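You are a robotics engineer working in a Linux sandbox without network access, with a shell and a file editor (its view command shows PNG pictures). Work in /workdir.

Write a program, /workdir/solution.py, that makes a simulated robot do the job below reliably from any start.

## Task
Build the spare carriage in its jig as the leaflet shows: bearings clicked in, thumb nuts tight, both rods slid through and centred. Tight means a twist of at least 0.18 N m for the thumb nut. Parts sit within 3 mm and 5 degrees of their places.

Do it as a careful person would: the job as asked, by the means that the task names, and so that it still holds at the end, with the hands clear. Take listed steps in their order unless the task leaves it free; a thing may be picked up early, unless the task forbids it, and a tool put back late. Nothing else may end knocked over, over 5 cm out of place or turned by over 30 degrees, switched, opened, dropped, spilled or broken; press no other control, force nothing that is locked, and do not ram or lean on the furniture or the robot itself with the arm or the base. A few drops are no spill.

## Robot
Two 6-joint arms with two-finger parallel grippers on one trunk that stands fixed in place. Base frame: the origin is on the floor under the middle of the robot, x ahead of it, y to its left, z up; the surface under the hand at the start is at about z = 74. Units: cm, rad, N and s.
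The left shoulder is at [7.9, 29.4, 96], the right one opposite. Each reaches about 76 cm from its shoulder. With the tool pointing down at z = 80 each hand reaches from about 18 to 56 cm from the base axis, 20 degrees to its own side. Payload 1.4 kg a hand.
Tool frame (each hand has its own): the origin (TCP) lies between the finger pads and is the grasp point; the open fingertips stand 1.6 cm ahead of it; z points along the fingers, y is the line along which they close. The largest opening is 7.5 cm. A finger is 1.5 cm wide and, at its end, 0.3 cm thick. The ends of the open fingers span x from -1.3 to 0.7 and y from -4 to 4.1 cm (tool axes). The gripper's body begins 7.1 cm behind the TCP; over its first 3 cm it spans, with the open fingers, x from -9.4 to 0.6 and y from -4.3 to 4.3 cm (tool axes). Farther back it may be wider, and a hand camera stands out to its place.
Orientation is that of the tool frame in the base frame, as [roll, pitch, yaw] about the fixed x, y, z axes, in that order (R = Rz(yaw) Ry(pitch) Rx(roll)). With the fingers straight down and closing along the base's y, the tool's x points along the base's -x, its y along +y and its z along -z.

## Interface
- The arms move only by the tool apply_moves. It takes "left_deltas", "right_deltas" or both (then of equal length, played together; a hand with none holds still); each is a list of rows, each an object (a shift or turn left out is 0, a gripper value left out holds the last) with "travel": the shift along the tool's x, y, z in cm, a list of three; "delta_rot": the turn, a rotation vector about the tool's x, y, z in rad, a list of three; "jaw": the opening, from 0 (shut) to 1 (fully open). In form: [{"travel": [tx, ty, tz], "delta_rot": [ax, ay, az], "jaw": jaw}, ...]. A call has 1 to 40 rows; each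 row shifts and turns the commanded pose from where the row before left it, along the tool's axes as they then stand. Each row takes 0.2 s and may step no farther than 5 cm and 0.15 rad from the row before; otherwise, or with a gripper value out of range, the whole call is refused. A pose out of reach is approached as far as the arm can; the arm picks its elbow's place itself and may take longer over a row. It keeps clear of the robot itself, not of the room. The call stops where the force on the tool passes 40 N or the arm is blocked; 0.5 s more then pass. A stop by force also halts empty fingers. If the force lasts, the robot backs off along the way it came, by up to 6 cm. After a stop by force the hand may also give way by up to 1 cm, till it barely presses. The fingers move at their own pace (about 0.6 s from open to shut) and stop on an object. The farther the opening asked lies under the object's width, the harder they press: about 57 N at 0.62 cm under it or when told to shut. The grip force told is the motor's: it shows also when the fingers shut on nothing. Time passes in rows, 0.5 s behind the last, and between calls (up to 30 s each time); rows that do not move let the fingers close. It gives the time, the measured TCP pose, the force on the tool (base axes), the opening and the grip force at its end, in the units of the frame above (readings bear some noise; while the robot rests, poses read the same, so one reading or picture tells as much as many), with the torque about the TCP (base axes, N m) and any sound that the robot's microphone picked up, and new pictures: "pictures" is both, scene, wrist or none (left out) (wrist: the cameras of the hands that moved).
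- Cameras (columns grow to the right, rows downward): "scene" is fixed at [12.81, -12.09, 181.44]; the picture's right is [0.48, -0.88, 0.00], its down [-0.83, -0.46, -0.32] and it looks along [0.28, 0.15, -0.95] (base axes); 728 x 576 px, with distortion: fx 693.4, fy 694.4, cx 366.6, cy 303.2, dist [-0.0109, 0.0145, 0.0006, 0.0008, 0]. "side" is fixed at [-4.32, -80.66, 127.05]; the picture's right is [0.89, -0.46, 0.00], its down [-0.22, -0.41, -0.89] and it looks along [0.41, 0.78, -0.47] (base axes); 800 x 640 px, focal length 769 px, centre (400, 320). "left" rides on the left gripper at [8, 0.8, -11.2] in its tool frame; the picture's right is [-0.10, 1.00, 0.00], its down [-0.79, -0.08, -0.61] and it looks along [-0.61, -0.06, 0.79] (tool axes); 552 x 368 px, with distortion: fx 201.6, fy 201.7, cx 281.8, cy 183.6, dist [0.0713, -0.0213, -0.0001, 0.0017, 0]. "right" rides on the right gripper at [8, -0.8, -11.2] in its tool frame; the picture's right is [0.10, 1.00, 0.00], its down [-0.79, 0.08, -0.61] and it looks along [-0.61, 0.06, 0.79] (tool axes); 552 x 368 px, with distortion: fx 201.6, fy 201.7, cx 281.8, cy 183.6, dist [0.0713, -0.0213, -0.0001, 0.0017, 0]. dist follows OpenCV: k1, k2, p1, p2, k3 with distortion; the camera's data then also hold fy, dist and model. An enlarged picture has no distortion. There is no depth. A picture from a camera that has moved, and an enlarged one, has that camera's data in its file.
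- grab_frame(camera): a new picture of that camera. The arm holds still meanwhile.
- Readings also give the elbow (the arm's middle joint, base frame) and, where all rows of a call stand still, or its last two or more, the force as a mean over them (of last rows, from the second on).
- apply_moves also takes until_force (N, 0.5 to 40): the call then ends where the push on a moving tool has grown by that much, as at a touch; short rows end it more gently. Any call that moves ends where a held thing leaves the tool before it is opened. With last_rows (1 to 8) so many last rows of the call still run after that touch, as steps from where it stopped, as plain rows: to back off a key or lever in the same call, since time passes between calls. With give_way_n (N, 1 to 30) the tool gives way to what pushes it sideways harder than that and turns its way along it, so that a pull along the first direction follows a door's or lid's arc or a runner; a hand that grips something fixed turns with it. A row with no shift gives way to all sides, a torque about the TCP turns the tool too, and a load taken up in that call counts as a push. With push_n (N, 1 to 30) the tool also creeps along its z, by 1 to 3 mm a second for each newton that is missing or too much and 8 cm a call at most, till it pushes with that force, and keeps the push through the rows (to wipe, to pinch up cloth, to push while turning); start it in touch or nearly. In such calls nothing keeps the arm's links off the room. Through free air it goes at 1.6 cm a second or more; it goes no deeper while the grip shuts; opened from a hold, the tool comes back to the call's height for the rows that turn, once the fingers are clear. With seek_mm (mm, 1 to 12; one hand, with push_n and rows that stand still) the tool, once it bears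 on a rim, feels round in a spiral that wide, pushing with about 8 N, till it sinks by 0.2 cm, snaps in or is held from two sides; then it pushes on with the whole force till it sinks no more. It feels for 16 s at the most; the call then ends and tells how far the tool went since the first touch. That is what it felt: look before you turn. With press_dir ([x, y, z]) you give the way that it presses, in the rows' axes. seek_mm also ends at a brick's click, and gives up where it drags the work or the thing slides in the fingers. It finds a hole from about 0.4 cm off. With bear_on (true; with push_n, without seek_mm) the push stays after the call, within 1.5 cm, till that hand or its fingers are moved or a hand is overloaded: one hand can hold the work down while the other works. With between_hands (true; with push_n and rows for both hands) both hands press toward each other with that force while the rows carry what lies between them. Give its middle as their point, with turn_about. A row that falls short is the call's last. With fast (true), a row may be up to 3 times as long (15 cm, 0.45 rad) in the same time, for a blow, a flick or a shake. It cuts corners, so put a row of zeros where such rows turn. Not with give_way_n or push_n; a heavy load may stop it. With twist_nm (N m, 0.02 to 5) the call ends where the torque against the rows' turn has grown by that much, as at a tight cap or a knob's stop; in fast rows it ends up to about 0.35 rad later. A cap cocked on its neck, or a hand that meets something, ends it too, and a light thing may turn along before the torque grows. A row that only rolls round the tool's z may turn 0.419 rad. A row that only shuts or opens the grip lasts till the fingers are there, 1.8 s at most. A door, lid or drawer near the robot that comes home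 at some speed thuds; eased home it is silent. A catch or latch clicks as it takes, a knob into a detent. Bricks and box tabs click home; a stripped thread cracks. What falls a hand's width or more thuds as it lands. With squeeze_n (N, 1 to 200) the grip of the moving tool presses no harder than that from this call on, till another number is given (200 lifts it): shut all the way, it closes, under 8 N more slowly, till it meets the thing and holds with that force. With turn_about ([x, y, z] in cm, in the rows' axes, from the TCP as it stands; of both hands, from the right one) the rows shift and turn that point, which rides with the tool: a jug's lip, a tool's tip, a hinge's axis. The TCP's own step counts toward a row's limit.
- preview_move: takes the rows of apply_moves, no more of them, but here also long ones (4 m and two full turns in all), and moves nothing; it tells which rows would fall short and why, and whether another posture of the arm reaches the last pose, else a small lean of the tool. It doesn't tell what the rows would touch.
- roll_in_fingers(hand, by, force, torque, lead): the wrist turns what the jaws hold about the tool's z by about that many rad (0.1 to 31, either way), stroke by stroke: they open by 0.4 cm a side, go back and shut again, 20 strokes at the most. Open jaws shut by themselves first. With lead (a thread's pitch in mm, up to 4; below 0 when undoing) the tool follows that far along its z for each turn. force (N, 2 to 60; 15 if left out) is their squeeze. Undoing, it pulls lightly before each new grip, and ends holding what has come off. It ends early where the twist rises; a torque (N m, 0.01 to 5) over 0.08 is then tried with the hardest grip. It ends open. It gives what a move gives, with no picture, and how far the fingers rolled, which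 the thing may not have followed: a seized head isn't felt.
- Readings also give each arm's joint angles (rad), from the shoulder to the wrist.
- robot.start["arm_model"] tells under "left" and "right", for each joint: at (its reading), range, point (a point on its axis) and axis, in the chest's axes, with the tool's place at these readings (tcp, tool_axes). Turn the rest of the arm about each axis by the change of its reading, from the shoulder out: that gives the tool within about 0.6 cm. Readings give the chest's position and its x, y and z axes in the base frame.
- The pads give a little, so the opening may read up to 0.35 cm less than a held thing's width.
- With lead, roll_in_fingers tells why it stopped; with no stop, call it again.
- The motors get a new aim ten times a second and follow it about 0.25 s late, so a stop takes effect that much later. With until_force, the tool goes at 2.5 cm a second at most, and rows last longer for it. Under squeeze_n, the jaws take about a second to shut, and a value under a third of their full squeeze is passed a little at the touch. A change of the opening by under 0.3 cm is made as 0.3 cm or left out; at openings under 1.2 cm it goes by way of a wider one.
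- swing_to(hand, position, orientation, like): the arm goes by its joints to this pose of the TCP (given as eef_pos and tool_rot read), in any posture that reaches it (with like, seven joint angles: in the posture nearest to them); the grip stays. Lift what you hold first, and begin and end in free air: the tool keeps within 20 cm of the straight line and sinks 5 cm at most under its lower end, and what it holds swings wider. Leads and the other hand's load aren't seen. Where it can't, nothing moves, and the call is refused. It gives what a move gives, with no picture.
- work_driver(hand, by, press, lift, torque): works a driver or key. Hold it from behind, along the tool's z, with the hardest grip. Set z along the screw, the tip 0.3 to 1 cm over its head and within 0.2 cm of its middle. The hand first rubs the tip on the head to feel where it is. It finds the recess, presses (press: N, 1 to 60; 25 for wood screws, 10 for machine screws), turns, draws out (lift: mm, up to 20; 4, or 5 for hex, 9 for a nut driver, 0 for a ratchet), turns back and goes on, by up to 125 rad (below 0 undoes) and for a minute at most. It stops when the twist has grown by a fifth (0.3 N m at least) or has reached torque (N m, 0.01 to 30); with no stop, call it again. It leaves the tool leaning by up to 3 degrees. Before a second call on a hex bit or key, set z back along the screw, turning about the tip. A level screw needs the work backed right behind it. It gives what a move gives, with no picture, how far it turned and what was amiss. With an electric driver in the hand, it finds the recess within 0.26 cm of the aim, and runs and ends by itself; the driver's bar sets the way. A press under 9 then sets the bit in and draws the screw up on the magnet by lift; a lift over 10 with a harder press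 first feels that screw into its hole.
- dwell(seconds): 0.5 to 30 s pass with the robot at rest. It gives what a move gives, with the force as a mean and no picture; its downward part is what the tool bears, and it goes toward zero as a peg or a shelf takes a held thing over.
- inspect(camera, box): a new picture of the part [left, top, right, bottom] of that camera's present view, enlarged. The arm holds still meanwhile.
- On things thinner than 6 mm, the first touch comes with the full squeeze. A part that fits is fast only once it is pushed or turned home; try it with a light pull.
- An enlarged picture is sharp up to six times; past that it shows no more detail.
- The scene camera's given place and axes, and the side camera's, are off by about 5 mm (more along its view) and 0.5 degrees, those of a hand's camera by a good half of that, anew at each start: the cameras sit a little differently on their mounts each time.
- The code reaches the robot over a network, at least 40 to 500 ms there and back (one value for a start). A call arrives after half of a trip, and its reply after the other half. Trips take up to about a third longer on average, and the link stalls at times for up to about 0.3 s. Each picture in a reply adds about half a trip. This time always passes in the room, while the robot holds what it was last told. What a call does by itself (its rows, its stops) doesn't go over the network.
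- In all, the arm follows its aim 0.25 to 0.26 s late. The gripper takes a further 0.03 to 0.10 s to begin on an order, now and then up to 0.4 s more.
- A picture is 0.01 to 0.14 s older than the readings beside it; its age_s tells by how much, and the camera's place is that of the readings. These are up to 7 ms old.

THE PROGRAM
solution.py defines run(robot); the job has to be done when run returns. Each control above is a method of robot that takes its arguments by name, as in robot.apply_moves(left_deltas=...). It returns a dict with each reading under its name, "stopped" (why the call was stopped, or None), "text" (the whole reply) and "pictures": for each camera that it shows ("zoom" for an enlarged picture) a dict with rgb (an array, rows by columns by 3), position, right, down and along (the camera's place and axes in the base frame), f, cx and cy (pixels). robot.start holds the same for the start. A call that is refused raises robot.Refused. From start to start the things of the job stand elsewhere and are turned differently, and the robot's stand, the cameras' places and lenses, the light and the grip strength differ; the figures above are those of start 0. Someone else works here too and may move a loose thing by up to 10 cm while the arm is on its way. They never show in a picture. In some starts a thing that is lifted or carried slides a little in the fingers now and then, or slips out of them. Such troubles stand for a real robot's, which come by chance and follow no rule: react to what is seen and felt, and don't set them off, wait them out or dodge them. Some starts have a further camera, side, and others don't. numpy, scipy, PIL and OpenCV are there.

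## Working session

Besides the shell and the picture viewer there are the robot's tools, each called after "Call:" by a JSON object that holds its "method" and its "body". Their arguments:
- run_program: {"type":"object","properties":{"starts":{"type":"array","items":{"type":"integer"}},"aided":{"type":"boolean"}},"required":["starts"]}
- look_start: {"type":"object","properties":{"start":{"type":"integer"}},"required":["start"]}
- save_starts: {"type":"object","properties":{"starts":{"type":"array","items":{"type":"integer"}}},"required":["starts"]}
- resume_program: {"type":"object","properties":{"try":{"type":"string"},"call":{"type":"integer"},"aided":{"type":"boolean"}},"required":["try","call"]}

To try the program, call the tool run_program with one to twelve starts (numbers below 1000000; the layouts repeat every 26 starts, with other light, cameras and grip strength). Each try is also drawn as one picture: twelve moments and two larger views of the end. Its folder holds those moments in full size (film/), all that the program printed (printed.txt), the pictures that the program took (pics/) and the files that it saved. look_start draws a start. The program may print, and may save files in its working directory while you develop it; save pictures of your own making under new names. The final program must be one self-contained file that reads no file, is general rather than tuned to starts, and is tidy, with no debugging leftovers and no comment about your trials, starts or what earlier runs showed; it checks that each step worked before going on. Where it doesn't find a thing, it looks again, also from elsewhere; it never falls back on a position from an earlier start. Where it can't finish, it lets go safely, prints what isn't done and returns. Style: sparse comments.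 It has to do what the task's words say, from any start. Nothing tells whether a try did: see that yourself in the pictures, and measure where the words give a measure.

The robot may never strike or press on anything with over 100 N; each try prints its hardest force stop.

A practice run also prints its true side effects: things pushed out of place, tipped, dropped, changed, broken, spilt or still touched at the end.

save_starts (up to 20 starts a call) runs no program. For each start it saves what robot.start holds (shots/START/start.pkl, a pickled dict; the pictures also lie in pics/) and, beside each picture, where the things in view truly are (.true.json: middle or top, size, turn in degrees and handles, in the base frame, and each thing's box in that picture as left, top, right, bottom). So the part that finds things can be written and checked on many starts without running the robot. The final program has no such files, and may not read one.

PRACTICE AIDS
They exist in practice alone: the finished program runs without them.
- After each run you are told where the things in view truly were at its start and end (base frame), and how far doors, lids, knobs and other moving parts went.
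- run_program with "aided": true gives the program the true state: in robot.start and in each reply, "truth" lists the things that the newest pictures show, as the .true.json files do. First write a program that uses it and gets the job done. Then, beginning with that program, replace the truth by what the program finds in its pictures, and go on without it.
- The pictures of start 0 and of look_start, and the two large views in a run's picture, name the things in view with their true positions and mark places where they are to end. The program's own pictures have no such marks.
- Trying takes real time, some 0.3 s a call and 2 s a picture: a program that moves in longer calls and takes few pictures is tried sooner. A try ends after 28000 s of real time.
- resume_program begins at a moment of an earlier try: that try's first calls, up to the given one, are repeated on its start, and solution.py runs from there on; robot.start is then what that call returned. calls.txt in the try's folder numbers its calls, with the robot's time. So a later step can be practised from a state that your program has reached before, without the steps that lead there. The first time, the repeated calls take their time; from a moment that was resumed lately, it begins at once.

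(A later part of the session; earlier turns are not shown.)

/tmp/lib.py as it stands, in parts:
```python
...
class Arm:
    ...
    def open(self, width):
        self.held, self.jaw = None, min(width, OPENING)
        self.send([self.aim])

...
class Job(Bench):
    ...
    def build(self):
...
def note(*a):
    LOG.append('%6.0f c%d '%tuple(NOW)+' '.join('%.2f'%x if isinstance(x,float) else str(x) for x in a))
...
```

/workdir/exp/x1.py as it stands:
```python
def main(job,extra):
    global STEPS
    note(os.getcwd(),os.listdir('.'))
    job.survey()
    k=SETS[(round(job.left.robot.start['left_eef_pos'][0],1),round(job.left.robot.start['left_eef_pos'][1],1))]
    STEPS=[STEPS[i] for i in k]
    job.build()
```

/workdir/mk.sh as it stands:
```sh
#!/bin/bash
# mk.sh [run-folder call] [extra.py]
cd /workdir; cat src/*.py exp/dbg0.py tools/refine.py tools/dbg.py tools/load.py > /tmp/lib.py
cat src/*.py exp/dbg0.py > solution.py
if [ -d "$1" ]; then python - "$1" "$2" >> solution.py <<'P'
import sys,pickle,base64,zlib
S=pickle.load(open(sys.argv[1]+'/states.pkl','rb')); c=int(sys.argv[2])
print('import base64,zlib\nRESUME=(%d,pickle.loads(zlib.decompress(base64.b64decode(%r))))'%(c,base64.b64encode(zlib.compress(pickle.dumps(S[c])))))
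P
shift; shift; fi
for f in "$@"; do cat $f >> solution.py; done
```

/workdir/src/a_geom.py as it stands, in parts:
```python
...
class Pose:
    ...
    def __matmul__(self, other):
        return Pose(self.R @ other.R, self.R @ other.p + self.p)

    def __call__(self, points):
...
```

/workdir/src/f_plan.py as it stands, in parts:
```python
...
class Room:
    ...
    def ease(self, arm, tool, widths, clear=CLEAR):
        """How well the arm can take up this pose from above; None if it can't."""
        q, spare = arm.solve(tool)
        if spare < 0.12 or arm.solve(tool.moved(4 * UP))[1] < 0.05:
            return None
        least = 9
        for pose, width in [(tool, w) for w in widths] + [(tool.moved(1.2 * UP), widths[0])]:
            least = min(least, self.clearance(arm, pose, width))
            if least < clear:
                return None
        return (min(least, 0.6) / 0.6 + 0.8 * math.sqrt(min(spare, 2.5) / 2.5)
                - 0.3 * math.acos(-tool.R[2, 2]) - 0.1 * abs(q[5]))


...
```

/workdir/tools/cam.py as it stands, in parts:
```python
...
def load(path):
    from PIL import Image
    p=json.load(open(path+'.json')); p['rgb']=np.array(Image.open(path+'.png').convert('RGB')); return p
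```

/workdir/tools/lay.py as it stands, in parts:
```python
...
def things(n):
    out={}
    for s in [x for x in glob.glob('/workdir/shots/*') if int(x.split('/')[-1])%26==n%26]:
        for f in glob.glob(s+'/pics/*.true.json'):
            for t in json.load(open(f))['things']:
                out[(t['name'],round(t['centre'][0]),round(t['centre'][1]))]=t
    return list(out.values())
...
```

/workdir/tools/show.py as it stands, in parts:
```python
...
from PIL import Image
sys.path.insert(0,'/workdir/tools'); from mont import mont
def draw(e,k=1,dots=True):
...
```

```bash
cd /workdir && python - <<'E'
import sys; sys.path.insert(0,'/workdir/tools'); from ed import *
sub('a_geom.py','''        return Pose(self.R @ other.R, self.R @ other.p + self.p)
''','''        R = self.R @ other.R
        return Pose(1.5 * R - 0.5 * R @ R.T @ R, self.R @ other.p + self.p)
''')
sub('f_plan.py','math.acos(-tool.R[2, 2])','math.acos(min(1, -tool.R[2, 2]))')
E
./mk.sh; python tools/mock.py 011_start1074 46 | cut -c1-150;  python tools/mock.py 011_start1066 46 | cut -c1-150
```

```text
     0 c0 plan bearing [63.69 23.21 74.65] left direct True merit 2.21 z [ 0.31 -0.48 -0.82] y [0.84 0.54 0.  ] (np.int64(0), np.int64(12), np.int64(0
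    28 c20 click left 20.00 56.23
    45 c30 plan bearing [31.77  8.1  74.81] right direct True merit 2.12 z [ 0.13  0.22 -0.97] y [-0.85  0.52  0.  ] (np.int64(0), np.int64(12), np.in
    83 c51 click right 15.00 57.47
   100 c61 plan bearing [24.68 16.55 74.65] left direct True merit 2.60 z [-0.26  0.03 -0.97] y [0.1  0.99 0.  ] (np.int64(0), np.int64(12), np.int64(
   136 c83 click left 5.00 49.31
   153 c93 plan bearing [61.21 41.64 74.66] left direct True merit 2.35 z [ 0.3  -0.17 -0.94] y [0.5  0.86 0.  ] (np.int64(0), np.int64(12), np.int64(
   185 c113 click left 10.00 53.09
   202 c123 plan idler [41.21 14.14 74.6 ] right direct True merit 2.63 z [ 0.    0.34 -0.94] y [-1.  0.  0.] (np.int64(-4), np.int64(0), np.int64(-11
   245 c146 plan idler [61.78 12.   74.56] left direct True merit 2.42 z [ 0.47 -0.17 -0.87] y [0.34 0.94 0.  ] (np.int64(-6), np.int64(0), np.int64(-
   284 c169 plan idler [40.31 32.71 74.67] left direct True merit 2.57 z [ 0.  0. -1.] y [0. 1. 0.] (np.int64(0), np.int64(0), np.int64(-12), np.int64
   323 c192 plan idler [35.85 34.28 74.7 ] left direct True merit 2.92 z [ 0.  0. -1.] y [0. 1. 0.] (np.int64(0), np.int64(0), np.int64(-12), np.int64
   367 c216 plan spacer [65.06 33.13 75.  ] left direct True merit 2.30 z [ 0.42  0.   -0.91] y [0. 1. 0.] (np.int64(-5), np.int64(0), np.int64(-11), 
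   404 c238 plan spacer [52.46 41.88 75.  ] left direct True merit 2.38 z [ 0.34  0.06 -0.94] y [-0.17  0.98  0.  ] (np.int64(-4), np.int64(0), np.int
   439 c260 plan cover [33.25 18.   75.65] right direct True merit 2.99 z [-0.01  0.26 -0.97] y [-1.   -0.05  0.  ] (90, 15, 0, 0)
   481 c284 plan nut [36.25  6.03 74.65] left direct True merit 2.72 z [ 0.  0. -1.] y [0.98 0.17 0.  ] (np.int64(0), np.int64(0), np.int64(-12), np.i
   525 c311 strokes left 5.00 71.17 -128.83
   697 c367 plan nut [36.    7.96 74.65] right direct True merit 2.91 z [ 0.  0. -1.] y [-0.77  0.64  0.  ] (np.int64(0), np.int64(0), np.int64(-12), 
   741 c394 strokes right 5.00 132.40 -67.60
   905 c449 plan rod [ 34.88 -10.32  76.  ] left direct True merit 2.84 z [-0.15 -0.55 -0.82] y [ 0.97 -0.26  0.  ] (35, 12.0)
   961 c482 plan rod [30.62 -9.18 76.  ] right direct True merit 2.85 z [ 0.15  0.55 -0.82] y [-0.97  0.26  0.  ] (35, 12.0)
  1010 c514 CHECKPOINT end
  1010 c514 CHECKPOINT end
calls 368 pics 146 t 1011.4000000000656 cpu 30.03732919692993
     0 c0 plan bearing [43.86  0.83 74.77] right direct True merit 2.49 z [ 0.12  0.23 -0.97] y [-0.89  0.46  0.  ] (np.int64(0), np.int64(12), np.int
    37 c22 click right 15.00 54.90
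    54 c32 plan bearing [ 34.97 -15.63  74.66] right direct True merit 2.38 z [-0.27  0.21 -0.94] y [0.6 0.8 0. ] (np.int64(0), np.int64(12), np.int64
    84 c53 click right 10.00 52.25
   101 c63 plan bearing [29.95 -4.47 74.55] right direct True merit 2.35 z [ 0.  0. -1.] y [0.11 0.99 0.  ] (np.int64(0), np.int64(12), np.int64(0), n
   130 c84 click right 5.00 48.07
   149 c95 plan bearing [41.94 30.11 74.7 ] left direct True merit 2.12 z [ 0.36  0.53 -0.77] y [-0.83  0.56  0.  ] (np.int64(0), np.int64(12), np.int
   186 c117 click right 5.00 45.02
   215 c129 plan idler [27.22  9.87 74.6 ] right direct True merit 2.80 z [ 0.  0. -1.] y [-0.87  0.5   0.  ] (np.int64(0), np.int64(0), np.int64(-12)
   251 c151 plan idler [59.28 18.79 74.56] left direct True merit 2.28 z [ 0.56 -0.1  -0.82] y [0.17 0.98 0.  ] (np.int64(-7), np.int64(0), np.int64(-
   290 c174 plan idler [38.13 21.47 74.7 ] left direct True merit 2.73 z [ 0.42 -0.07 -0.91] y [0.17 0.98 0.  ] (np.int64(-5), np.int64(0), np.int64(-
   323 c196 plan idler [57.11 30.29 74.59] left direct True merit 2.39 z [ 0.5   0.   -0.87] y [0. 1. 0.] (np.int64(-6), np.int64(0), np.int64(-10), n
   358 c218 plan spacer [ 57.63 -12.68  74.87] right direct True merit 2.15 z [ 0.32  0.12 -0.94] y [-0.34  0.94  0.  ] (np.int64(-4), np.int64(0), np
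   398 c241 plan spacer [62.4  11.85 75.  ] left direct True merit 2.23 z [ 0.72 -0.13 -0.68] y [0.17 0.98 0.  ] (np.int64(-9), np.int64(0), np.int64(
   438 c264 plan cover [36.5  -0.5  75.65] right direct True merit 3.12 z [ 0.  0. -1.] y [-0.98  0.21  0.  ] (90, 0, 0, 0)
   480 c288 plan nut [66.58 18.59 74.65] left direct True merit 2.68 z [ 0.56 -0.1  -0.82] y [0.17 0.98 0.  ] (np.int64(-7), np.int64(0), np.int64(-10
   523 c315 strokes right 10.00 129.74 -70.26
   700 c371 plan nut [30.42 26.09 75.02] right direct True merit 2.29 z [-0.1   0.63 -0.77] y [-0.99 -0.16  0.  ] (np.int64(-10), np.int64(0), np.int6
   738 c397 strokes right 0.00 118.99 -81.01
   904 c452 plan rod [ 39.13 -33.18  76.  ] right direct True merit 2.75 z [ 0.15 -0.55 -0.82] y [0.97 0.26 0.  ] (35, 12.0)
   958 c485 plan rod [ 34.87 -34.32  76.  ] right direct True merit 2.75 z [ 0.15 -0.55 -0.82] y [0.97 0.26 0.  ] (35, 12.0)
  1010 c517 CHECKPOINT end
  1010 c517 CHECKPOINT end
calls 371 pics 146 t 1011.400000000066 cpu 23.430712938308716
```

```bash
cd /workdir && python - <<'E'
import sys,pickle; sys.path.insert(0,'tools'); from lay import things
for n in range(26):
    T=things(n); J=[t for t in T if 'jig' in t['name'] or 'carriage' in t['name']]; R=[t for t in T if t['name']=='guide rod']
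    print(n,[t['centre'][:2] for t in J][:1],[(t['centre'][:2],t['yaw']) for t in R][:1],end=' | ')
plan={1092:'D',1093:'C',1094:'A',1095:'B',1096:'D',1098:'A',1099:'C',1100:'D',1105:'C',1107:'B',1109:'A',1116:'D'}
S=dict(A=[0,1,13],B=[2,3,14],C=[4,5,6,7],D=[8,9,10,11]); out={}
for n,k in plan.items():
    p=pickle.load(open(f'shots/{n}/start.pkl','rb'))['left_eef_pos']; out[(p[0],p[1])]=S[k]
open('exp/x1.py','w').write('SETS=%r\n'%out+'''def main(job,extra):
    global STEPS
    note(os.getcwd(),os.listdir('.'))
    p=job.left.robot.start['left_eef_pos']
    STEPS=[STEPS[i] for i in SETS[min(SETS,key=lambda k:math.hypot(k[0]-p[0],k[1]-p[1]))]]
    job.build()
''')
print(out)
E
./mk.sh exp/x1.py
```

```text
0 [] [([35.5, -33.2], -74.0)] | 1 [[58.2, -15.0]] [([52.4, -43.3], -65.0)] | 2 [[48.2, -15.0]] [([41.8, -39.0], -94.0)] | 3 [] [([45.8, -25.1], -124.0)] | 4 [] [([32.3, -25.5], -72.0)] | 5 [] [([46.7, -31.7], -69.0)] | 6 [[53.2, 0.0]] [([49.1, -22.1], -94.0)] | 7 [] [([44.8, -26.6], -61.0)] | 8 [] [([30.8, -11.4], -103.0)] | 9 [] [([42.8, -18.6], -85.0)] | 10 [] [([46.7, -22.7], -83.0)] | 11 [] [([41.3, -28.7], -77.0)] | 12 [[53.2, -5.0]] [([46.2, -30.5], -98.0)] | 13 [] [([37.3, -28.5], -75.0)] | 14 [] [([45.3, -37.1], -62.0)] | 15 [] [([34.8, -23.2], -124.0)] | 16 [] [([32.2, -13.9], -103.0)] | 17 [] [([28.7, -16.0], -76.0)] | 18 [[53.2, -10.0]] [([46.9, -33.9], -92.0)] | 19 [] [([36.7, -11.8], -124.0)] | 20 [] [([39.8, -35.8], -91.0)] | 21 [] [([39.8, -28.4], -77.0)] | 22 [] [([37.4, -19.4], -94.0)] | 23 [] [([42.2, -22.2], -68.0)] | 24 [] [([38.1, -37.9], -104.0)] | 25 [] [([48.1, -27.2], -126.0)] | {(29.92, 14.6): [8, 9, 10, 11], (28.45, 42.45): [4, 5, 6, 7], (30.0, 38.97): [0, 1, 13], (25.57, 47.19): [2, 3, 14], (34.6, 25.46): [8, 9, 10, 11], (24.55, 48.25): [0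, 1, 13], (25.36, 47.58): [4, 5, 6, 7], (29.88, 26.5): [8, 9, 10, 11], (25.92, 46.4): [4, 5, 6, 7], (27.92, 28.24): [2, 3, 14], (34.93, 19.19): [0, 1, 13], (25.48, 47.17): [8, 9, 10, 11]}
```

Call:
{"method": "run_program", "body": {"starts": [1092,1093,1094,1095,1096,1098,1099,1100,1105,1107,1109,1116]}}

```text
start 1092: the program ran to its end; ended at 452 s after 216 calls; force stops 0; side effects: none; picture: runs/015_start1092/film.png
truly, at the start (base frame, cm): belt idler middle [59.3, 20.2, 74.7], turned -139.0 degrees; belt idler middle [37.8, 21.5, 74.7], turned -111.0 degrees; belt idler middle [56.9, 30.8, 74.7], turned -175.0 degrees; belt idler middle [27.3, 9.9, 74.7], turned -167.0 degrees; spacer middle [62.5, 12.4, 75.0], turned 130.0 degrees; spacer middle [58.0, -12.4, 75.0], turned -106.0 degrees; guide rod middle [35.5, -33.2, 76.0], turned -74.0 degrees; guide rod middle [39.8, -32.0, 76.0], turned -74.0 degrees; cover plate middle [36.6, 0.0, 75.6], turned -102.0 degrees; linear bearing middle [41.6, 30.7, 74.7], turned 147.0 degrees; linear bearing middle [29.8, -4.2, 74.7], turned -97.0 degrees; linear bearing middle [35.4, -14.5, 74.7], turned 53.0 degrees; linear bearing middle [43.7, 1.2, 74.7], turned 151.0 degrees; thumb nut middle [30.2, 26.4, 74.6], turned 30.0 degrees; thumb nut middle [66.7, 19.2, 74.6], turned -27.0 degrees; plate rest middle [36.6, 0.0, 74.7], turned -102.0 degrees
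truly, at the end (base frame, cm): belt idler middle [59.3, 20.2, 74.7], turned -139.0 degrees; belt idler middle [37.8, 21.5, 74.7], turned -111.0 degrees; belt idler middle [56.9, 30.8, 74.7], turned -175.0 degrees; belt idler middle [27.3, 9.9, 74.7], turned -167.0 degrees; spacer middle [48.2, -14.8, 77.3], turned 105.0 degrees; spacer middle [48.3, -5.3, 77.3], turned -96.0 degrees; guide rod middle [35.5, -33.2, 76.0], turned -74.0 degrees; guide rod middle [39.8, -32.0, 76.0], turned -74.0 degrees; cover plate middle [48.2, -10.0, 78.5], turned -91.0 degrees; linear bearing middle [41.6, 30.7, 74.7], turned 147.0 degrees; linear bearing middle [29.8, -4.2, 74.7], turned -97.0 degrees; linear bearing middle [35.4, -14.5, 74.7], turned 53.0 degrees; linear bearing middle [43.7, 1.2, 74.7], turned 151.0 degrees; thumb nut middle [30.2, 26.4, 74.6], turned 30.0 degrees; thumb nut middle [48.3, -5.2, 79.7], turned 165.0 degrees; carriage base middle [48.2, -10.0, 77.8], turned -91.0 degrees

start 1093: the program ran to its end; ended at 462 s after 271 calls; force stops 0; side effects: none; picture: runs/015_start1093/film.png
truly, at the start (base frame, cm): belt idler middle [62.5, -1.8, 74.7], turned -18.0 degrees; belt idler middle [42.7, 12.9, 74.7], turned -90.0 degrees; belt idler middle [48.9, 18.5, 74.7], turned 154.0 degrees; belt idler middle [38.2, 0.8, 74.7], turned -109.0 degrees; spacer middle [71.2, 21.7, 75.0], turned -76.0 degrees; spacer middle [58.6, 10.5, 75.8], turned -173.0 degrees; guide rod middle [52.4, -43.3, 76.0], turned -65.0 degrees; guide rod middle [56.3, -41.5, 76.0], turned -65.0 degrees; cover plate middle [46.7, 2.1, 75.6], turned -98.0 degrees; linear bearing middle [48.2, 14.5, 74.7], turned -102.0 degrees; linear bearing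 middle [46.3, -18.4, 74.7], turned 33.0 degrees; linear bearing middle [40.3, 7.3, 74.7], turned 30.0 degrees; linear bearing middle [39.0, -8.3, 74.7], turned -14.0 degrees; thumb nut middle [66.7, 17.1, 75.4], turned 22.0 degrees; thumb nut middle [72.2, 14.1, 74.6], turned -16.0 degrees; plate rest middle [46.7, 2.1, 74.7], turned -98.0 degrees
truly, at the end (base frame, cm): belt idler middle [59.4, -13.3, 77.3], turned -33.0 degrees; belt idler middle [42.7, 12.9, 74.7], turned -90.0 degrees; belt idler middle [48.9, 18.5, 74.7], turned 154.0 degrees; belt idler middle [45.1, -9.5, 74.7], turned -139.0 degrees; spacer middle [71.2, 21.7, 75.0], turned -76.0 degrees; spacer middle [58.6, 10.5, 75.8], turned -173.0 degrees; guide rod middle [52.4, -43.3, 76.0], turned -65.0 degrees; guide rod middle [56.3, -41.5, 76.0], turned -65.0 degrees; cover plate middle [46.7, 2.1, 75.6], turned -98.0 degrees; linear bearing middle [48.2, 14.5, 74.7], turned -102.0 degrees; linear bearing middle [46.3, -18.4, 74.7], turned 33.0 degrees; linear bearing middle [40.3, 7.3, 74.7], turned 30.0 degrees; linear bearing middle [39.0, -8.3, 74.7], turned -14.0 degrees; thumb nut middle [66.7, 17.1, 75.4], turned 22.0 degrees; thumb nut middle [72.2, 14.1, 74.6], turned -16.0 degrees; plate rest middle [46.7, 2.1, 74.7], turned -98.0 degrees

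start 1094: the program ran to its end; ended at 242 s after 171 calls; force stops 0; side effects: none; picture: runs/015_start1094/film.png
truly, at the start (base frame, cm): belt idler middle [48.4, -0.5, 74.7], turned 151.0 degrees; belt idler middle [42.0, 11.4, 75.5], turned -88.0 degrees; belt idler middle [36.9, -10.3, 74.7], turned -161.0 degrees; belt idler middle [39.1, -1.4, 74.7], turned -166.0 degrees; spacer middle [73.5, 3.1, 75.0], turned 63.0 degrees; spacer middle [33.3, -10.3, 75.0], turned -7.0 degrees; guide rod middle [41.8, -39.0, 76.0], turned -94.0 degrees; guide rod middle [46.1, -39.3, 76.0], turned -94.0 degrees; cover plate middle [33.3, 6.5, 75.6], turned -92.0 degrees; linear bearing middle [33.6, -6.0, 74.7], turned -89.0 degrees; linear bearing middle [33.3, 15.8, 74.7], turned 68.0 degrees; linear bearing middle [60.1, 1.8, 74.7], turned -55.0 degrees; linear bearing middle [37.5, -22.4, 74.7], turned 73.0 degrees; thumb nut middle [61.0, 15.0, 74.6], turned 5.0 degrees; thumb nut middle [46.3, 12.6, 75.4], turned 126.0 degrees; carriage base middle [48.2, -15.0, 77.8], turned -90.0 degrees
truly, at the end (base frame, cm): belt idler middle [48.4, -0.5, 74.7], turned 151.0 degrees; belt idler middle [42.0, 11.4, 75.5], turned -88.0 degrees; belt idler middle [36.9, -10.3, 74.7], turned -161.0 degrees; belt idler middle [39.1, -1.4, 74.7], turned -166.0 degrees; spacer middle [73.5, 3.1, 75.0], turned 63.0 degrees; spacer middle [33.3, -10.3, 75.0], turned -7.0 degrees; guide rod middle [41.8, -39.0, 76.0], turned -94.0 degrees; guide rod middle [52.4, -20.6, 77.3], turned 90.0 degrees; cover plate middle [33.3, 6.5, 75.6], turned -92.0 degrees; linear bearing middle [33.6, -6.0, 74.7], turned -89.0 degrees; linear bearing middle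 [33.3, 15.8, 74.7], turned 68.0 degrees; linear bearing middle [52.4, -11.4, 77.4], turned -90.0 degrees; linear bearing middle [52.4, -18.6, 77.4], turned 90.0 degrees; thumb nut middle [61.0, 15.0, 74.6], turned 5.0 degrees; thumb nut middle [46.3, 12.6, 75.4], turned 126.0 degrees; carriage base middle [48.2, -15.0, 77.8], turned -90.0 degrees

start 1095: the program ran to its end; ended at 345 s after 199 calls; force stops 0; side effects: none; picture: runs/015_start1095/film.png
truly, at the start (base frame, cm): belt idler middle [36.1, 29.4, 74.7], turned 98.0 degrees; belt idler middle [44.3, 8.9, 74.7], turned 162.0 degrees; belt idler middle [36.4, 16.7, 74.7], turned -147.0 degrees; belt idler middle [36.4, -15.1, 74.7], turned 174.0 degrees; spacer middle [48.3, 35.6, 75.0], turned -178.0 degrees; spacer middle [61.8, 7.5, 75.0], turned 131.0 degrees; guide rod middle [45.8, -25.1, 76.0], turned -124.0 degrees; guide rod middle [49.4, -27.6, 76.0], turned -124.0 degrees; cover plate middle [36.5, 4.1, 75.6], turned -105.0 degrees; linear bearing middle [68.0, 19.7, 74.7], turned -95.0 degrees; linear bearing middle [66.3, 0.0, 74.7], turned 131.0 degrees; linear bearing middle [62.2, 38.0, 74.7], turned 16.0 degrees; linear bearing middle [55.7, 6.9, 74.7], turned 1.0 degrees; thumb nut middle [41.9, 26.0, 74.6], turned 134.0 degrees; thumb nut middle [55.1, 22.4, 75.4], turned -31.0 degrees; plate rest middle [36.5, 4.1, 74.7], turned -105.0 degrees
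truly, at the end (base frame, cm): belt idler middle [36.1, 29.4, 74.7], turned 98.0 degrees; belt idler middle [44.3, 8.9, 74.7], turned 162.0 degrees; belt idler middle [36.4, 16.7, 74.7], turned -147.0 degrees; belt idler middle [36.4, -15.1, 74.7], turned 174.0 degrees; spacer middle [48.3, 35.6, 75.0], turned -178.0 degrees; spacer middle [61.8, 7.5, 75.0], turned 131.0 degrees; guide rod middle [48.9, -11.6, 77.3], turned -91.0 degrees; guide rod middle [49.4, -27.6, 76.0], turned -124.0 degrees; cover plate middle [36.5, 4.1, 75.6], turned -105.0 degrees; linear bearing middle [68.0, 19.7, 74.7], turned -95.0 degrees; linear bearing middle [48.9, -8.5, 77.4], turned 90.0 degrees; linear bearing middle [62.2, 38.0, 74.7], turned 16.0 degrees; linear bearing middle [49.0, -1.3, 77.4], turned 89.0 degrees; thumb nut middle [41.9, 26.0, 74.6], turned 134.0 degrees; thumb nut middle [55.1, 22.4, 75.4], turned -31.0 degrees; carriage base middle [53.2, -5.0, 77.8], turned -91.0 degrees

start 1096: the program ran to its end; ended at 118 s after 71 calls; force stops 0; side effects: none; picture: runs/015_start1096/film.png
truly, at the start (base frame, cm): belt idler middle [59.4, 30.8, 74.7], turned -122.0 degrees; belt idler middle [47.4, 11.7, 74.7], turned -128.0 degrees; belt idler middle [43.7, -13.5, 74.7], turned -160.0 degrees; belt idler middle [37.0, 7.6, 74.7], turned -101.0 degrees; spacer middle [71.3, 32.6, 75.0], turned -147.0 degrees; spacer middle [29.3, -6.6, 75.0], turned 95.0 degrees; guide rod middle [32.3, -25.5, 76.0], turned -72.0 degrees; guide rod middle [36.5, -24.1, 76.0], turned -72.0 degrees; cover plate middle [34.2, 17.0, 75.6], turned -90.0 degrees; linear bearing middle [47.9, 33.8, 75.5], turned 36.0 degrees; linear bearing middle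 [38.1, 20.6, 74.7], turned 109.0 degrees; linear bearing middle [27.3, 14.7, 74.7], turned -62.0 degrees; linear bearing middle [29.6, -0.9, 74.7], turned -64.0 degrees; thumb nut middle [45.6, 24.0, 75.4], turned 56.0 degrees; thumb nut middle [41.3, 11.7, 74.6], turned -9.0 degrees; plate rest middle [34.2, 17.0, 74.7], turned -90.0 degrees
truly, at the end (base frame, cm): belt idler middle [59.4, 30.8, 74.7], turned -122.0 degrees; belt idler middle [47.4, 11.7, 74.7], turned -128.0 degrees; belt idler middle [43.7, -13.5, 74.7], turned -160.0 degrees; belt idler middle [37.0, 7.6, 74.7], turned -101.0 degrees; spacer middle [71.3, 32.6, 75.0], turned -147.0 degrees; spacer middle [29.3, -6.6, 75.0], turned 95.0 degrees; guide rod middle [32.3, -25.5, 76.0], turned -72.0 degrees; guide rod middle [36.5, -24.1, 76.0], turned -72.0 degrees; cover plate middle [34.2, 17.0, 75.6], turned -90.0 degrees; linear bearing middle [47.9, 33.8, 75.5], turned 36.0 degrees; linear bearing middle [38.1, 20.6, 74.7], turned 109.0 degrees; linear bearing middle [27.3, 14.7, 74.7], turned -62.0 degrees; linear bearing middle [29.6, -0.9, 74.7], turned -64.0 degrees; thumb nut middle [45.6, 24.0, 75.4], turned 56.0 degrees; thumb nut middle [41.3, 11.7, 74.6], turned -9.0 degrees; rod rest middle [34.4, -24.8, 75.0], turned -72.0 degrees

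start 1098: the program ran to its end; ended at 291 s after 192 calls; force stops 0; side effects: none; picture: runs/015_start1098/film.png
truly, at the start (base frame, cm): belt idler middle [71.6, 18.3, 74.7], turned 16.0 degrees; belt idler middle [33.6, 31.1, 74.7], turned 72.0 degrees; belt idler middle [42.6, 18.9, 74.7], turned -176.0 degrees; belt idler middle [48.9, 11.7, 74.7], turned 86.0 degrees; spacer middle [64.9, 29.6, 75.0], turned -108.0 degrees; spacer middle [35.0, 9.4, 75.0], turned 66.0 degrees; guide rod middle [49.1, -22.1, 76.0], turned -94.0 degrees; guide rod middle [53.5, -22.4, 76.0], turned -94.0 degrees; cover plate middle [36.5, 19.9, 75.6], turned -87.0 degrees; linear bearing middle [42.6, 26.1, 74.7], turned 111.0 degrees; linear bearing middle [36.8, 4.7, 74.7], turned -72.0 degrees; linear bearing middle [65.6, 16.4, 74.7], turned -175.0 degrees; linear bearing middle [34.9, -4.1, 74.7], turned -139.0 degrees; thumb nut middle [62.8, 10.5, 74.6], turned -112.0 degrees; thumb nut middle [39.5, 38.2, 74.6], turned -107.0 degrees; carriage base middle [53.2, 0.0, 77.8], turned -90.0 degrees
truly, at the end (base frame, cm): belt idler middle [71.6, 18.3, 74.7], turned 16.0 degrees; belt idler middle [33.6, 31.1, 74.7], turned 72.0 degrees; belt idler middle [42.6, 18.9, 74.7], turned -176.0 degrees; belt idler middle [48.9, 11.7, 74.7], turned 86.0 degrees; spacer middle [64.9, 29.6, 75.0], turned -108.0 degrees; spacer middle [35.0, 9.4, 75.0], turned 66.0 degrees; guide rod middle [49.1, -22.1, 76.0], turned -94.0 degrees; guide rod middle [57.5, -6.4, 77.3], turned -90.0 degrees; cover plate middle [36.5, 19.9, 75.6], turned -87.0 degrees; linear bearing middle [42.6, 26.1, 74.7], turned 111.0 degrees; linear bearing middle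 [57.5, -3.6, 77.4], turned -90.0 degrees; linear bearing middle [57.4, 3.7, 77.4], turned 90.0 degrees; linear bearing middle [34.9, -4.1, 74.7], turned -139.0 degrees; thumb nut middle [62.8, 10.5, 74.6], turned -112.0 degrees; thumb nut middle [39.5, 38.2, 74.6], turned -107.0 degrees; carriage base middle [53.2, 0.0, 77.8], turned -90.0 degrees

start 1099: the program ran to its end; ended at 375 s after 264 calls; force stops 0; side effects: none; picture: runs/015_start1099/film.png
truly, at the start (base frame, cm): belt idler middle [32.7, 20.0, 74.7], turned 179.0 degrees; belt idler middle [42.2, 37.1, 74.7], turned 33.0 degrees; belt idler middle [61.4, 11.1, 74.7], turned -82.0 degrees; belt idler middle [48.6, 16.7, 75.5], turned -80.0 degrees; spacer middle [54.3, 39.5, 75.0], turned 143.0 degrees; spacer middle [42.8, 24.3, 75.0], turned -3.0 degrees; guide rod middle [44.8, -26.6, 76.0], turned -61.0 degrees; guide rod middle [48.6, -24.5, 76.0], turned -61.0 degrees; cover plate middle [40.9, 13.8, 75.6], turned -102.0 degrees; linear bearing middle [51.3, 11.5, 74.7], turned -7.0 degrees; linear bearing middle [39.1, 4.0, 74.7], turned -78.0 degrees; linear bearing middle [34.3, 24.9, 74.7], turned -133.0 degrees; linear bearing middle [42.8, -2.5, 74.7], turned 78.0 degrees; thumb nut middle [71.0, 32.9, 74.6], turned -23.0 degrees; thumb nut middle [56.2, 18.0, 75.5], turned 90.0 degrees; plate rest middle [40.9, 13.8, 74.7], turned -102.0 degrees
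truly, at the end (base frame, cm): belt idler middle [32.7, 20.0, 74.7], turned 179.0 degrees; belt idler middle [42.2, 37.1, 74.7], turned 33.0 degrees; belt idler middle [54.5, 1.8, 77.3], turned -108.0 degrees; belt idler middle [50.1, -13.8, 74.7], turned -171.0 degrees; spacer middle [54.3, 39.5, 75.0], turned 143.0 degrees; spacer middle [42.8, 24.3, 75.0], turned -3.0 degrees; guide rod middle [44.8, -26.6, 76.0], turned -61.0 degrees; guide rod middle [48.6, -24.5, 76.0], turned -61.0 degrees; cover plate middle [40.9, 13.8, 75.6], turned -102.0 degrees; linear bearing middle [51.3, 11.5, 74.7], turned -7.0 degrees; linear bearing middle [39.1, 4.0, 74.7], turned -78.0 degrees; linear bearing middle [34.3, 24.9, 74.7], turned -133.0 degrees; linear bearing middle [42.8, -2.5, 74.7], turned 78.0 degrees; thumb nut middle [71.0, 32.9, 74.6], turned -23.0 degrees; thumb nut middle [56.2, 18.0, 75.5], turned 90.0 degrees; rod rest middle [46.7, -25.5, 75.0], turned -61.0 degrees

start 1100: the program ran to its end; ended at 427 s after 220 calls; force stops 0; side effects: none; picture: runs/015_start1100/film.png
truly, at the start (base frame, cm): belt idler middle [61.3, 10.1, 74.7], turned 30.0 degrees; belt idler middle [41.0, 11.4, 74.7], turned -145.0 degrees; belt idler middle [34.4, 32.3, 74.7], turned -130.0 degrees; belt idler middle [38.9, 30.9, 74.7], turned 35.0 degrees; spacer middle [50.7, 40.6, 75.0], turned 179.0 degrees; spacer middle [63.8, 31.4, 75.0], turned 71.0 degrees; guide rod middle [30.8, -11.4, 76.0], turned -103.0 degrees; guide rod middle [35.1, -12.4, 76.0], turned -103.0 degrees; cover plate middle [32.5, 15.9, 75.6], turned -88.0 degrees; linear bearing middle [31.2, 5.9, 74.7], turned 151.0 degrees; linear bearing middle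 [24.1, 13.2, 74.7], turned 85.0 degrees; linear bearing middle [62.9, 21.4, 74.7], turned 36.0 degrees; linear bearing middle [59.5, 40.8, 74.7], turned -116.0 degrees; thumb nut middle [36.1, 4.8, 74.6], turned -156.0 degrees; thumb nut middle [46.9, -13.2, 74.6], turned 136.0 degrees; rod rest middle [33.0, -11.9, 75.0], turned -103.0 degrees
truly, at the end (base frame, cm): belt idler middle [61.3, 10.1, 74.7], turned 30.0 degrees; belt idler middle [41.0, 11.4, 74.7], turned -145.0 degrees; belt idler middle [34.4, 32.3, 74.7], turned -130.0 degrees; belt idler middle [38.9, 30.9, 74.7], turned 35.0 degrees; spacer middle [48.2, -4.8, 77.3], turned 111.0 degrees; spacer middle [48.1, 4.8, 77.3], turned 36.0 degrees; guide rod middle [30.8, -11.4, 76.0], turned -103.0 degrees; guide rod middle [35.1, -12.4, 76.0], turned -103.0 degrees; cover plate middle [48.2, 0.0, 78.5], turned -90.0 degrees; linear bearing middle [31.2, 5.9, 74.7], turned 151.0 degrees; linear bearing middle [24.1, 13.2, 74.7], turned 85.0 degrees; linear bearing middle [62.9, 21.4, 74.7], turned 36.0 degrees; linear bearing middle [59.5, 40.8, 74.7], turned -116.0 degrees; thumb nut middle [48.1, 4.8, 79.7], turned -21.0 degrees; thumb nut middle [46.9, -13.2, 74.6], turned 136.0 degrees; carriage base middle [48.2, 0.0, 77.8], turned -90.0 degrees

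start 1105: the program ran to its end; ended at 265 s after 171 calls; force stops 0; side effects: none; picture: runs/015_start1105/film.png
truly, at the start (base frame, cm): belt idler middle [59.1, 3.7, 74.7], turned -127.0 degrees; belt idler middle [34.3, 40.7, 74.7], turned 22.0 degrees; belt idler middle [53.8, 29.2, 75.5], turned 7.0 degrees; belt idler middle [38.8, -12.5, 74.7], turned 19.0 degrees; spacer middle [62.9, 22.8, 75.0], turned 85.0 degrees; spacer middle [52.5, 10.9, 75.0], turned -175.0 degrees; guide rod middle [37.3, -28.5, 76.0], turned -75.0 degrees; guide rod middle [41.6, -27.3, 76.0], turned -75.0 degrees; cover plate middle [34.2, 17.0, 75.6], turned -90.0 degrees; linear bearing middle [46.8, 10.7, 74.7], turned 147.0 degrees; linear bearing middle [25.7, 14.9, 74.7], turned 102.0 degrees; linear bearing middle [37.3, 30.6, 74.7], turned -94.0 degrees; linear bearing middle [33.3, 30.1, 74.7], turned -13.0 degrees; thumb nut middle [40.7, 12.1, 74.6], turned -25.0 degrees; thumb nut middle [57.1, 9.1, 74.6], turned 118.0 degrees; rod rest middle [39.4, -27.9, 75.0], turned -75.0 degrees
truly, at the end (base frame, cm): belt idler middle [49.4, 1.7, 77.3], turned -143.0 degrees; belt idler middle [46.9, -1.7, 77.3], turned -109.0 degrees; belt idler middle [46.9, 1.7, 77.3], turned -129.0 degrees; belt idler middle [49.5, -1.7, 77.3], turned -90.0 degrees; spacer middle [62.9, 22.8, 75.0], turned 85.0 degrees; spacer middle [52.5, 10.9, 75.0], turned -175.0 degrees; guide rod middle [37.3, -28.5, 76.0], turned -75.0 degrees; guide rod middle [41.6, -27.3, 76.0], turned -75.0 degrees; cover plate middle [34.2, 17.0, 75.6], turned -90.0 degrees; linear bearing middle [46.8, 10.7, 74.7], turned 147.0 degrees; linear bearing middle [25.7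, 14.9, 74.7], turned 102.0 degrees; linear bearing middle [37.3, 30.6, 74.7], turned -94.0 degrees; linear bearing middle [33.3, 30.1, 74.7], turned -13.0 degrees; thumb nut middle [40.7, 12.1, 74.6], turned -25.0 degrees; thumb nut middle [57.1, 9.1, 74.6], turned 118.0 degrees; carriage base middle [48.2, 0.0, 77.8], turned -89.0 degrees

start 1107: the program ran to its end; ended at 203 s after 152 calls; force stops 0; side effects: none; picture: runs/015_start1107/film.png
truly, at the start (base frame, cm): belt idler middle [57.3, 38.8, 74.7], turned 35.0 degrees; belt idler middle [60.4, 8.0, 74.7], turned -81.0 degrees; belt idler middle [38.0, -9.2, 74.7], turned -173.0 degrees; belt idler middle [38.3, 25.5, 74.7], turned 108.0 degrees; spacer middle [40.0, 30.7, 75.0], turned 99.0 degrees; spacer middle [62.0, 34.4, 75.0], turned -84.0 degrees; guide rod middle [34.8, -23.2, 76.0], turned -124.0 degrees; guide rod middle [38.4, -25.7, 76.0], turned -124.0 degrees; cover plate middle [30.1, 11.8, 75.6], turned -82.0 degrees; linear bearing middle [30.3, 36.6, 74.7], turned -63.0 degrees; linear bearing middle [61.3, -1.5, 74.7], turned -117.0 degrees; linear bearing middle [55.2, 10.9, 74.7], turned 77.0 degrees; linear bearing middle [29.3, 28.3, 74.7], turned 141.0 degrees; thumb nut middle [39.6, 19.2, 74.6], turned -18.0 degrees; thumb nut middle [38.6, 7.2, 74.6], turned -142.0 degrees; rod rest middle [36.6, -24.4, 75.0], turned -124.0 degrees
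truly, at the end (base frame, cm): belt idler middle [57.3, 38.8, 74.7], turned 35.0 degrees; belt idler middle [60.4, 8.0, 74.7], turned -81.0 degrees; belt idler middle [38.0, -9.2, 74.7], turned -173.0 degrees; belt idler middle [38.3, 25.5, 74.7], turned 108.0 degrees; spacer middle [40.0, 30.7, 75.0], turned 99.0 degrees; spacer middle [62.0, 34.4, 75.0], turned -84.0 degrees; guide rod middle [34.8, -23.2, 76.0], turned -124.0 degrees; guide rod middle [38.4, -25.7, 76.0], turned -124.0 degrees; cover plate middle [30.1, 11.8, 75.6], turned -82.0 degrees; linear bearing middle [30.3, 36.6, 74.7], turned -63.0 degrees; linear bearing middle [44.0, -3.6, 77.4], turned -91.0 degrees; linear bearing middle [44.0, 3.6, 77.4], turned 90.0 degrees; linear bearing middle [29.3, 28.3, 74.7], turned 141.0 degrees; thumb nut middle [39.6, 19.2, 74.6], turned -18.0 degrees; thumb nut middle [38.6, 7.2, 74.6], turned -142.0 degrees; rod rest middle [36.6, -24.4, 75.0], turned -124.0 degrees

start 1109: the program ran to its end; ended at 330 s after 226 calls; force stops 0; side effects: pc bearing0 does not stay where it was left; picture: runs/015_start1109/film.png
truly, at the start (base frame, cm): belt idler middle [54.7, 33.8, 75.5], turned -25.0 degrees; belt idler middle [35.5, 6.4, 74.7], turned -177.0 degrees; belt idler middle [59.9, 3.9, 74.7], turned -68.0 degrees; belt idler middle [55.2, 16.7, 75.5], turned 82.0 degrees; spacer middle [40.4, 9.9, 75.0], turned 4.0 degrees; spacer middle [29.9, 31.8, 75.0], turned 129.0 degrees; guide rod middle [28.7, -16.0, 76.0], turned -76.0 degrees; guide rod middle [32.9, -14.9, 76.0], turned -76.0 degrees; cover plate middle [35.1, 15.8, 75.6], turned -92.0 degrees; linear bearing middle [34.3, -1.7, 74.7], turned -106.0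 degrees; linear bearing middle [35.1, 27.3, 74.7], turned 172.0 degrees; linear bearing middle [29.8, 5.4, 74.7], turned -113.0 degrees; linear bearing middle [61.2, 20.1, 74.7], turned 129.0 degrees; thumb nut middle [50.1, 15.1, 75.4], turned -147.0 degrees; thumb nut middle [60.5, 12.4, 74.6], turned 112.0 degrees; plate rest middle [35.1, 15.8, 74.7], turned -92.0 degrees
truly, at the end (base frame, cm): belt idler middle [54.7, 33.8, 75.5], turned -25.0 degrees; belt idler middle [35.5, 6.4, 74.7], turned -177.0 degrees; belt idler middle [59.9, 3.9, 74.7], turned -68.0 degrees; belt idler middle [55.2, 16.7, 75.5], turned 82.0 degrees; spacer middle [40.4, 9.9, 75.0], turned 4.0 degrees; spacer middle [29.9, 31.8, 75.0], turned 129.0 degrees; guide rod middle [28.7, -16.0, 76.0], turned -76.0 degrees; guide rod middle [51.9, 7.5, 76.8], turned -88.0 degrees; cover plate middle [35.1, 15.8, 75.6], turned -92.0 degrees; linear bearing middle [52.1, -0.4, 78.2], turned -88.0 degrees; linear bearing middle [35.1, 27.3, 74.7], turned 172.0 degrees; linear bearing middle [52.4, -3.6, 77.4], turned 90.0 degrees; linear bearing middle [61.2, 20.1, 74.7], turned 129.0 degrees; thumb nut middle [49.9, 15.1, 75.4], turned -148.0 degrees; thumb nut middle [60.5, 12.4, 74.6], turned 112.0 degrees; carriage base middle [48.2, 0.0, 77.8], turned -90.0 degrees

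start 1116: the program ran to its end; ended at 411 s after 217 calls; force stops 0; side effects: none; picture: runs/015_start1116/film.png
truly, at the start (base frame, cm): belt idler middle [52.5, 30.8, 74.7], turned 161.0 degrees; belt idler middle [57.4, 29.5, 74.7], turned 94.0 degrees; belt idler middle [63.2, 15.7, 74.7], turned 25.0 degrees; belt idler middle [33.6, -5.4, 74.7], turned -165.0 degrees; spacer middle [31.8, 28.9, 75.0], turned -141.0 degrees; spacer middle [38.5, -15.6, 75.0], turned -59.0 degrees; guide rod middle [38.1, -37.9, 76.0], turned -104.0 degrees; guide rod middle [42.4, -38.9, 76.0], turned -104.0 degrees; cover plate middle [34.2, 8.7, 75.6], turned -87.0 degrees; linear bearing middle [65.9, 22.5, 74.7], turned -93.0 degrees; linear bearing middle [38.4, 29.8, 74.7], turned 115.0 degrees; linear bearing middle [27.4, 0.6, 74.7], turned -67.0 degrees; linear bearing middle [53.7, 14.2, 75.5], turned 162.0 degrees; thumb nut middle [34.6, 19.6, 74.6], turned 73.0 degrees; thumb nut middle [39.7, 21.0, 74.6], turned 58.0 degrees; plate rest middle [34.2, 8.7, 74.7], turned -87.0 degrees
truly, at the end (base frame, cm): belt idler middle [52.5, 30.8, 74.7], turned 161.0 degrees; belt idler middle [57.4, 29.5, 74.7], turned 94.0 degrees; belt idler middle [63.2, 15.7, 74.7], turned 25.0 degrees; belt idler middle [33.6, -5.4, 74.7], turned -165.0 degrees; spacer middle [48.2, -14.9, 77.3], turned 171.0 degrees; spacer middle [48.2, -5.3, 77.3], turned -27.0 degrees; guide rod middle [38.1, -37.9, 76.0], turned -104.0 degrees; guide rod middle [42.4, -38.9, 76.0], turned -104.0 degrees; cover plate middle [48.1, -10.0, 78.5], turned -90.0 degrees; linear bearing middle [65.9, 22.5, 74.7], turned -93.0 degrees; linear bearing middle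 [38.4, 29.8, 74.7], turned 115.0 degrees; linear bearing middle [27.4, 0.6, 74.7], turned -67.0 degrees; linear bearing middle [53.7, 14.2, 75.5], turned 162.0 degrees; thumb nut middle [34.6, 19.6, 74.6], turned 73.0 degrees; thumb nut middle [48.2, -5.2, 79.7], turned -104.0 degrees; carriage base middle [48.2, -10.0, 77.8], turned -90.0 degrees
```

```bash
cd /workdir; ls; ls runs | tail -30; wc -l src/*.py exp/*.py
```

```text
exp
mk.sh
pics
runs
shots
solution.py
src
start0
tools
008_start12
009_start12
010_start1040
010_start1041
010_start1042
010_start1043
010_start1044
010_start1045
010_start1046
010_start1047
010_start1048
010_start1049
010_start1050
010_start1051
011_start1066
011_start1074
012_start1074
013_start1074
015_start1092
015_start1093
015_start1094
015_start1095
015_start1096
015_start1098
015_start1099
015_start1100
015_start1105
015_start1107
015_start1109
015_start1116
   162 src/a_geom.py
   295 src/b_vision.py
   103 src/c_models.py
   259 src/d_arm.py
   279 src/e_find.py
   163 src/f_plan.py
   277 src/g_bench.py
   476 src/h_job.py
    69 exp/dbg0.py
    32 exp/e1.py
    28 exp/e2.py
    27 exp/e3.py
    56 exp/e4.py
    50 exp/e5.py
    26 exp/h0.py
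     7 exp/x1.py
    23 exp/x2.py
  2332 total
```

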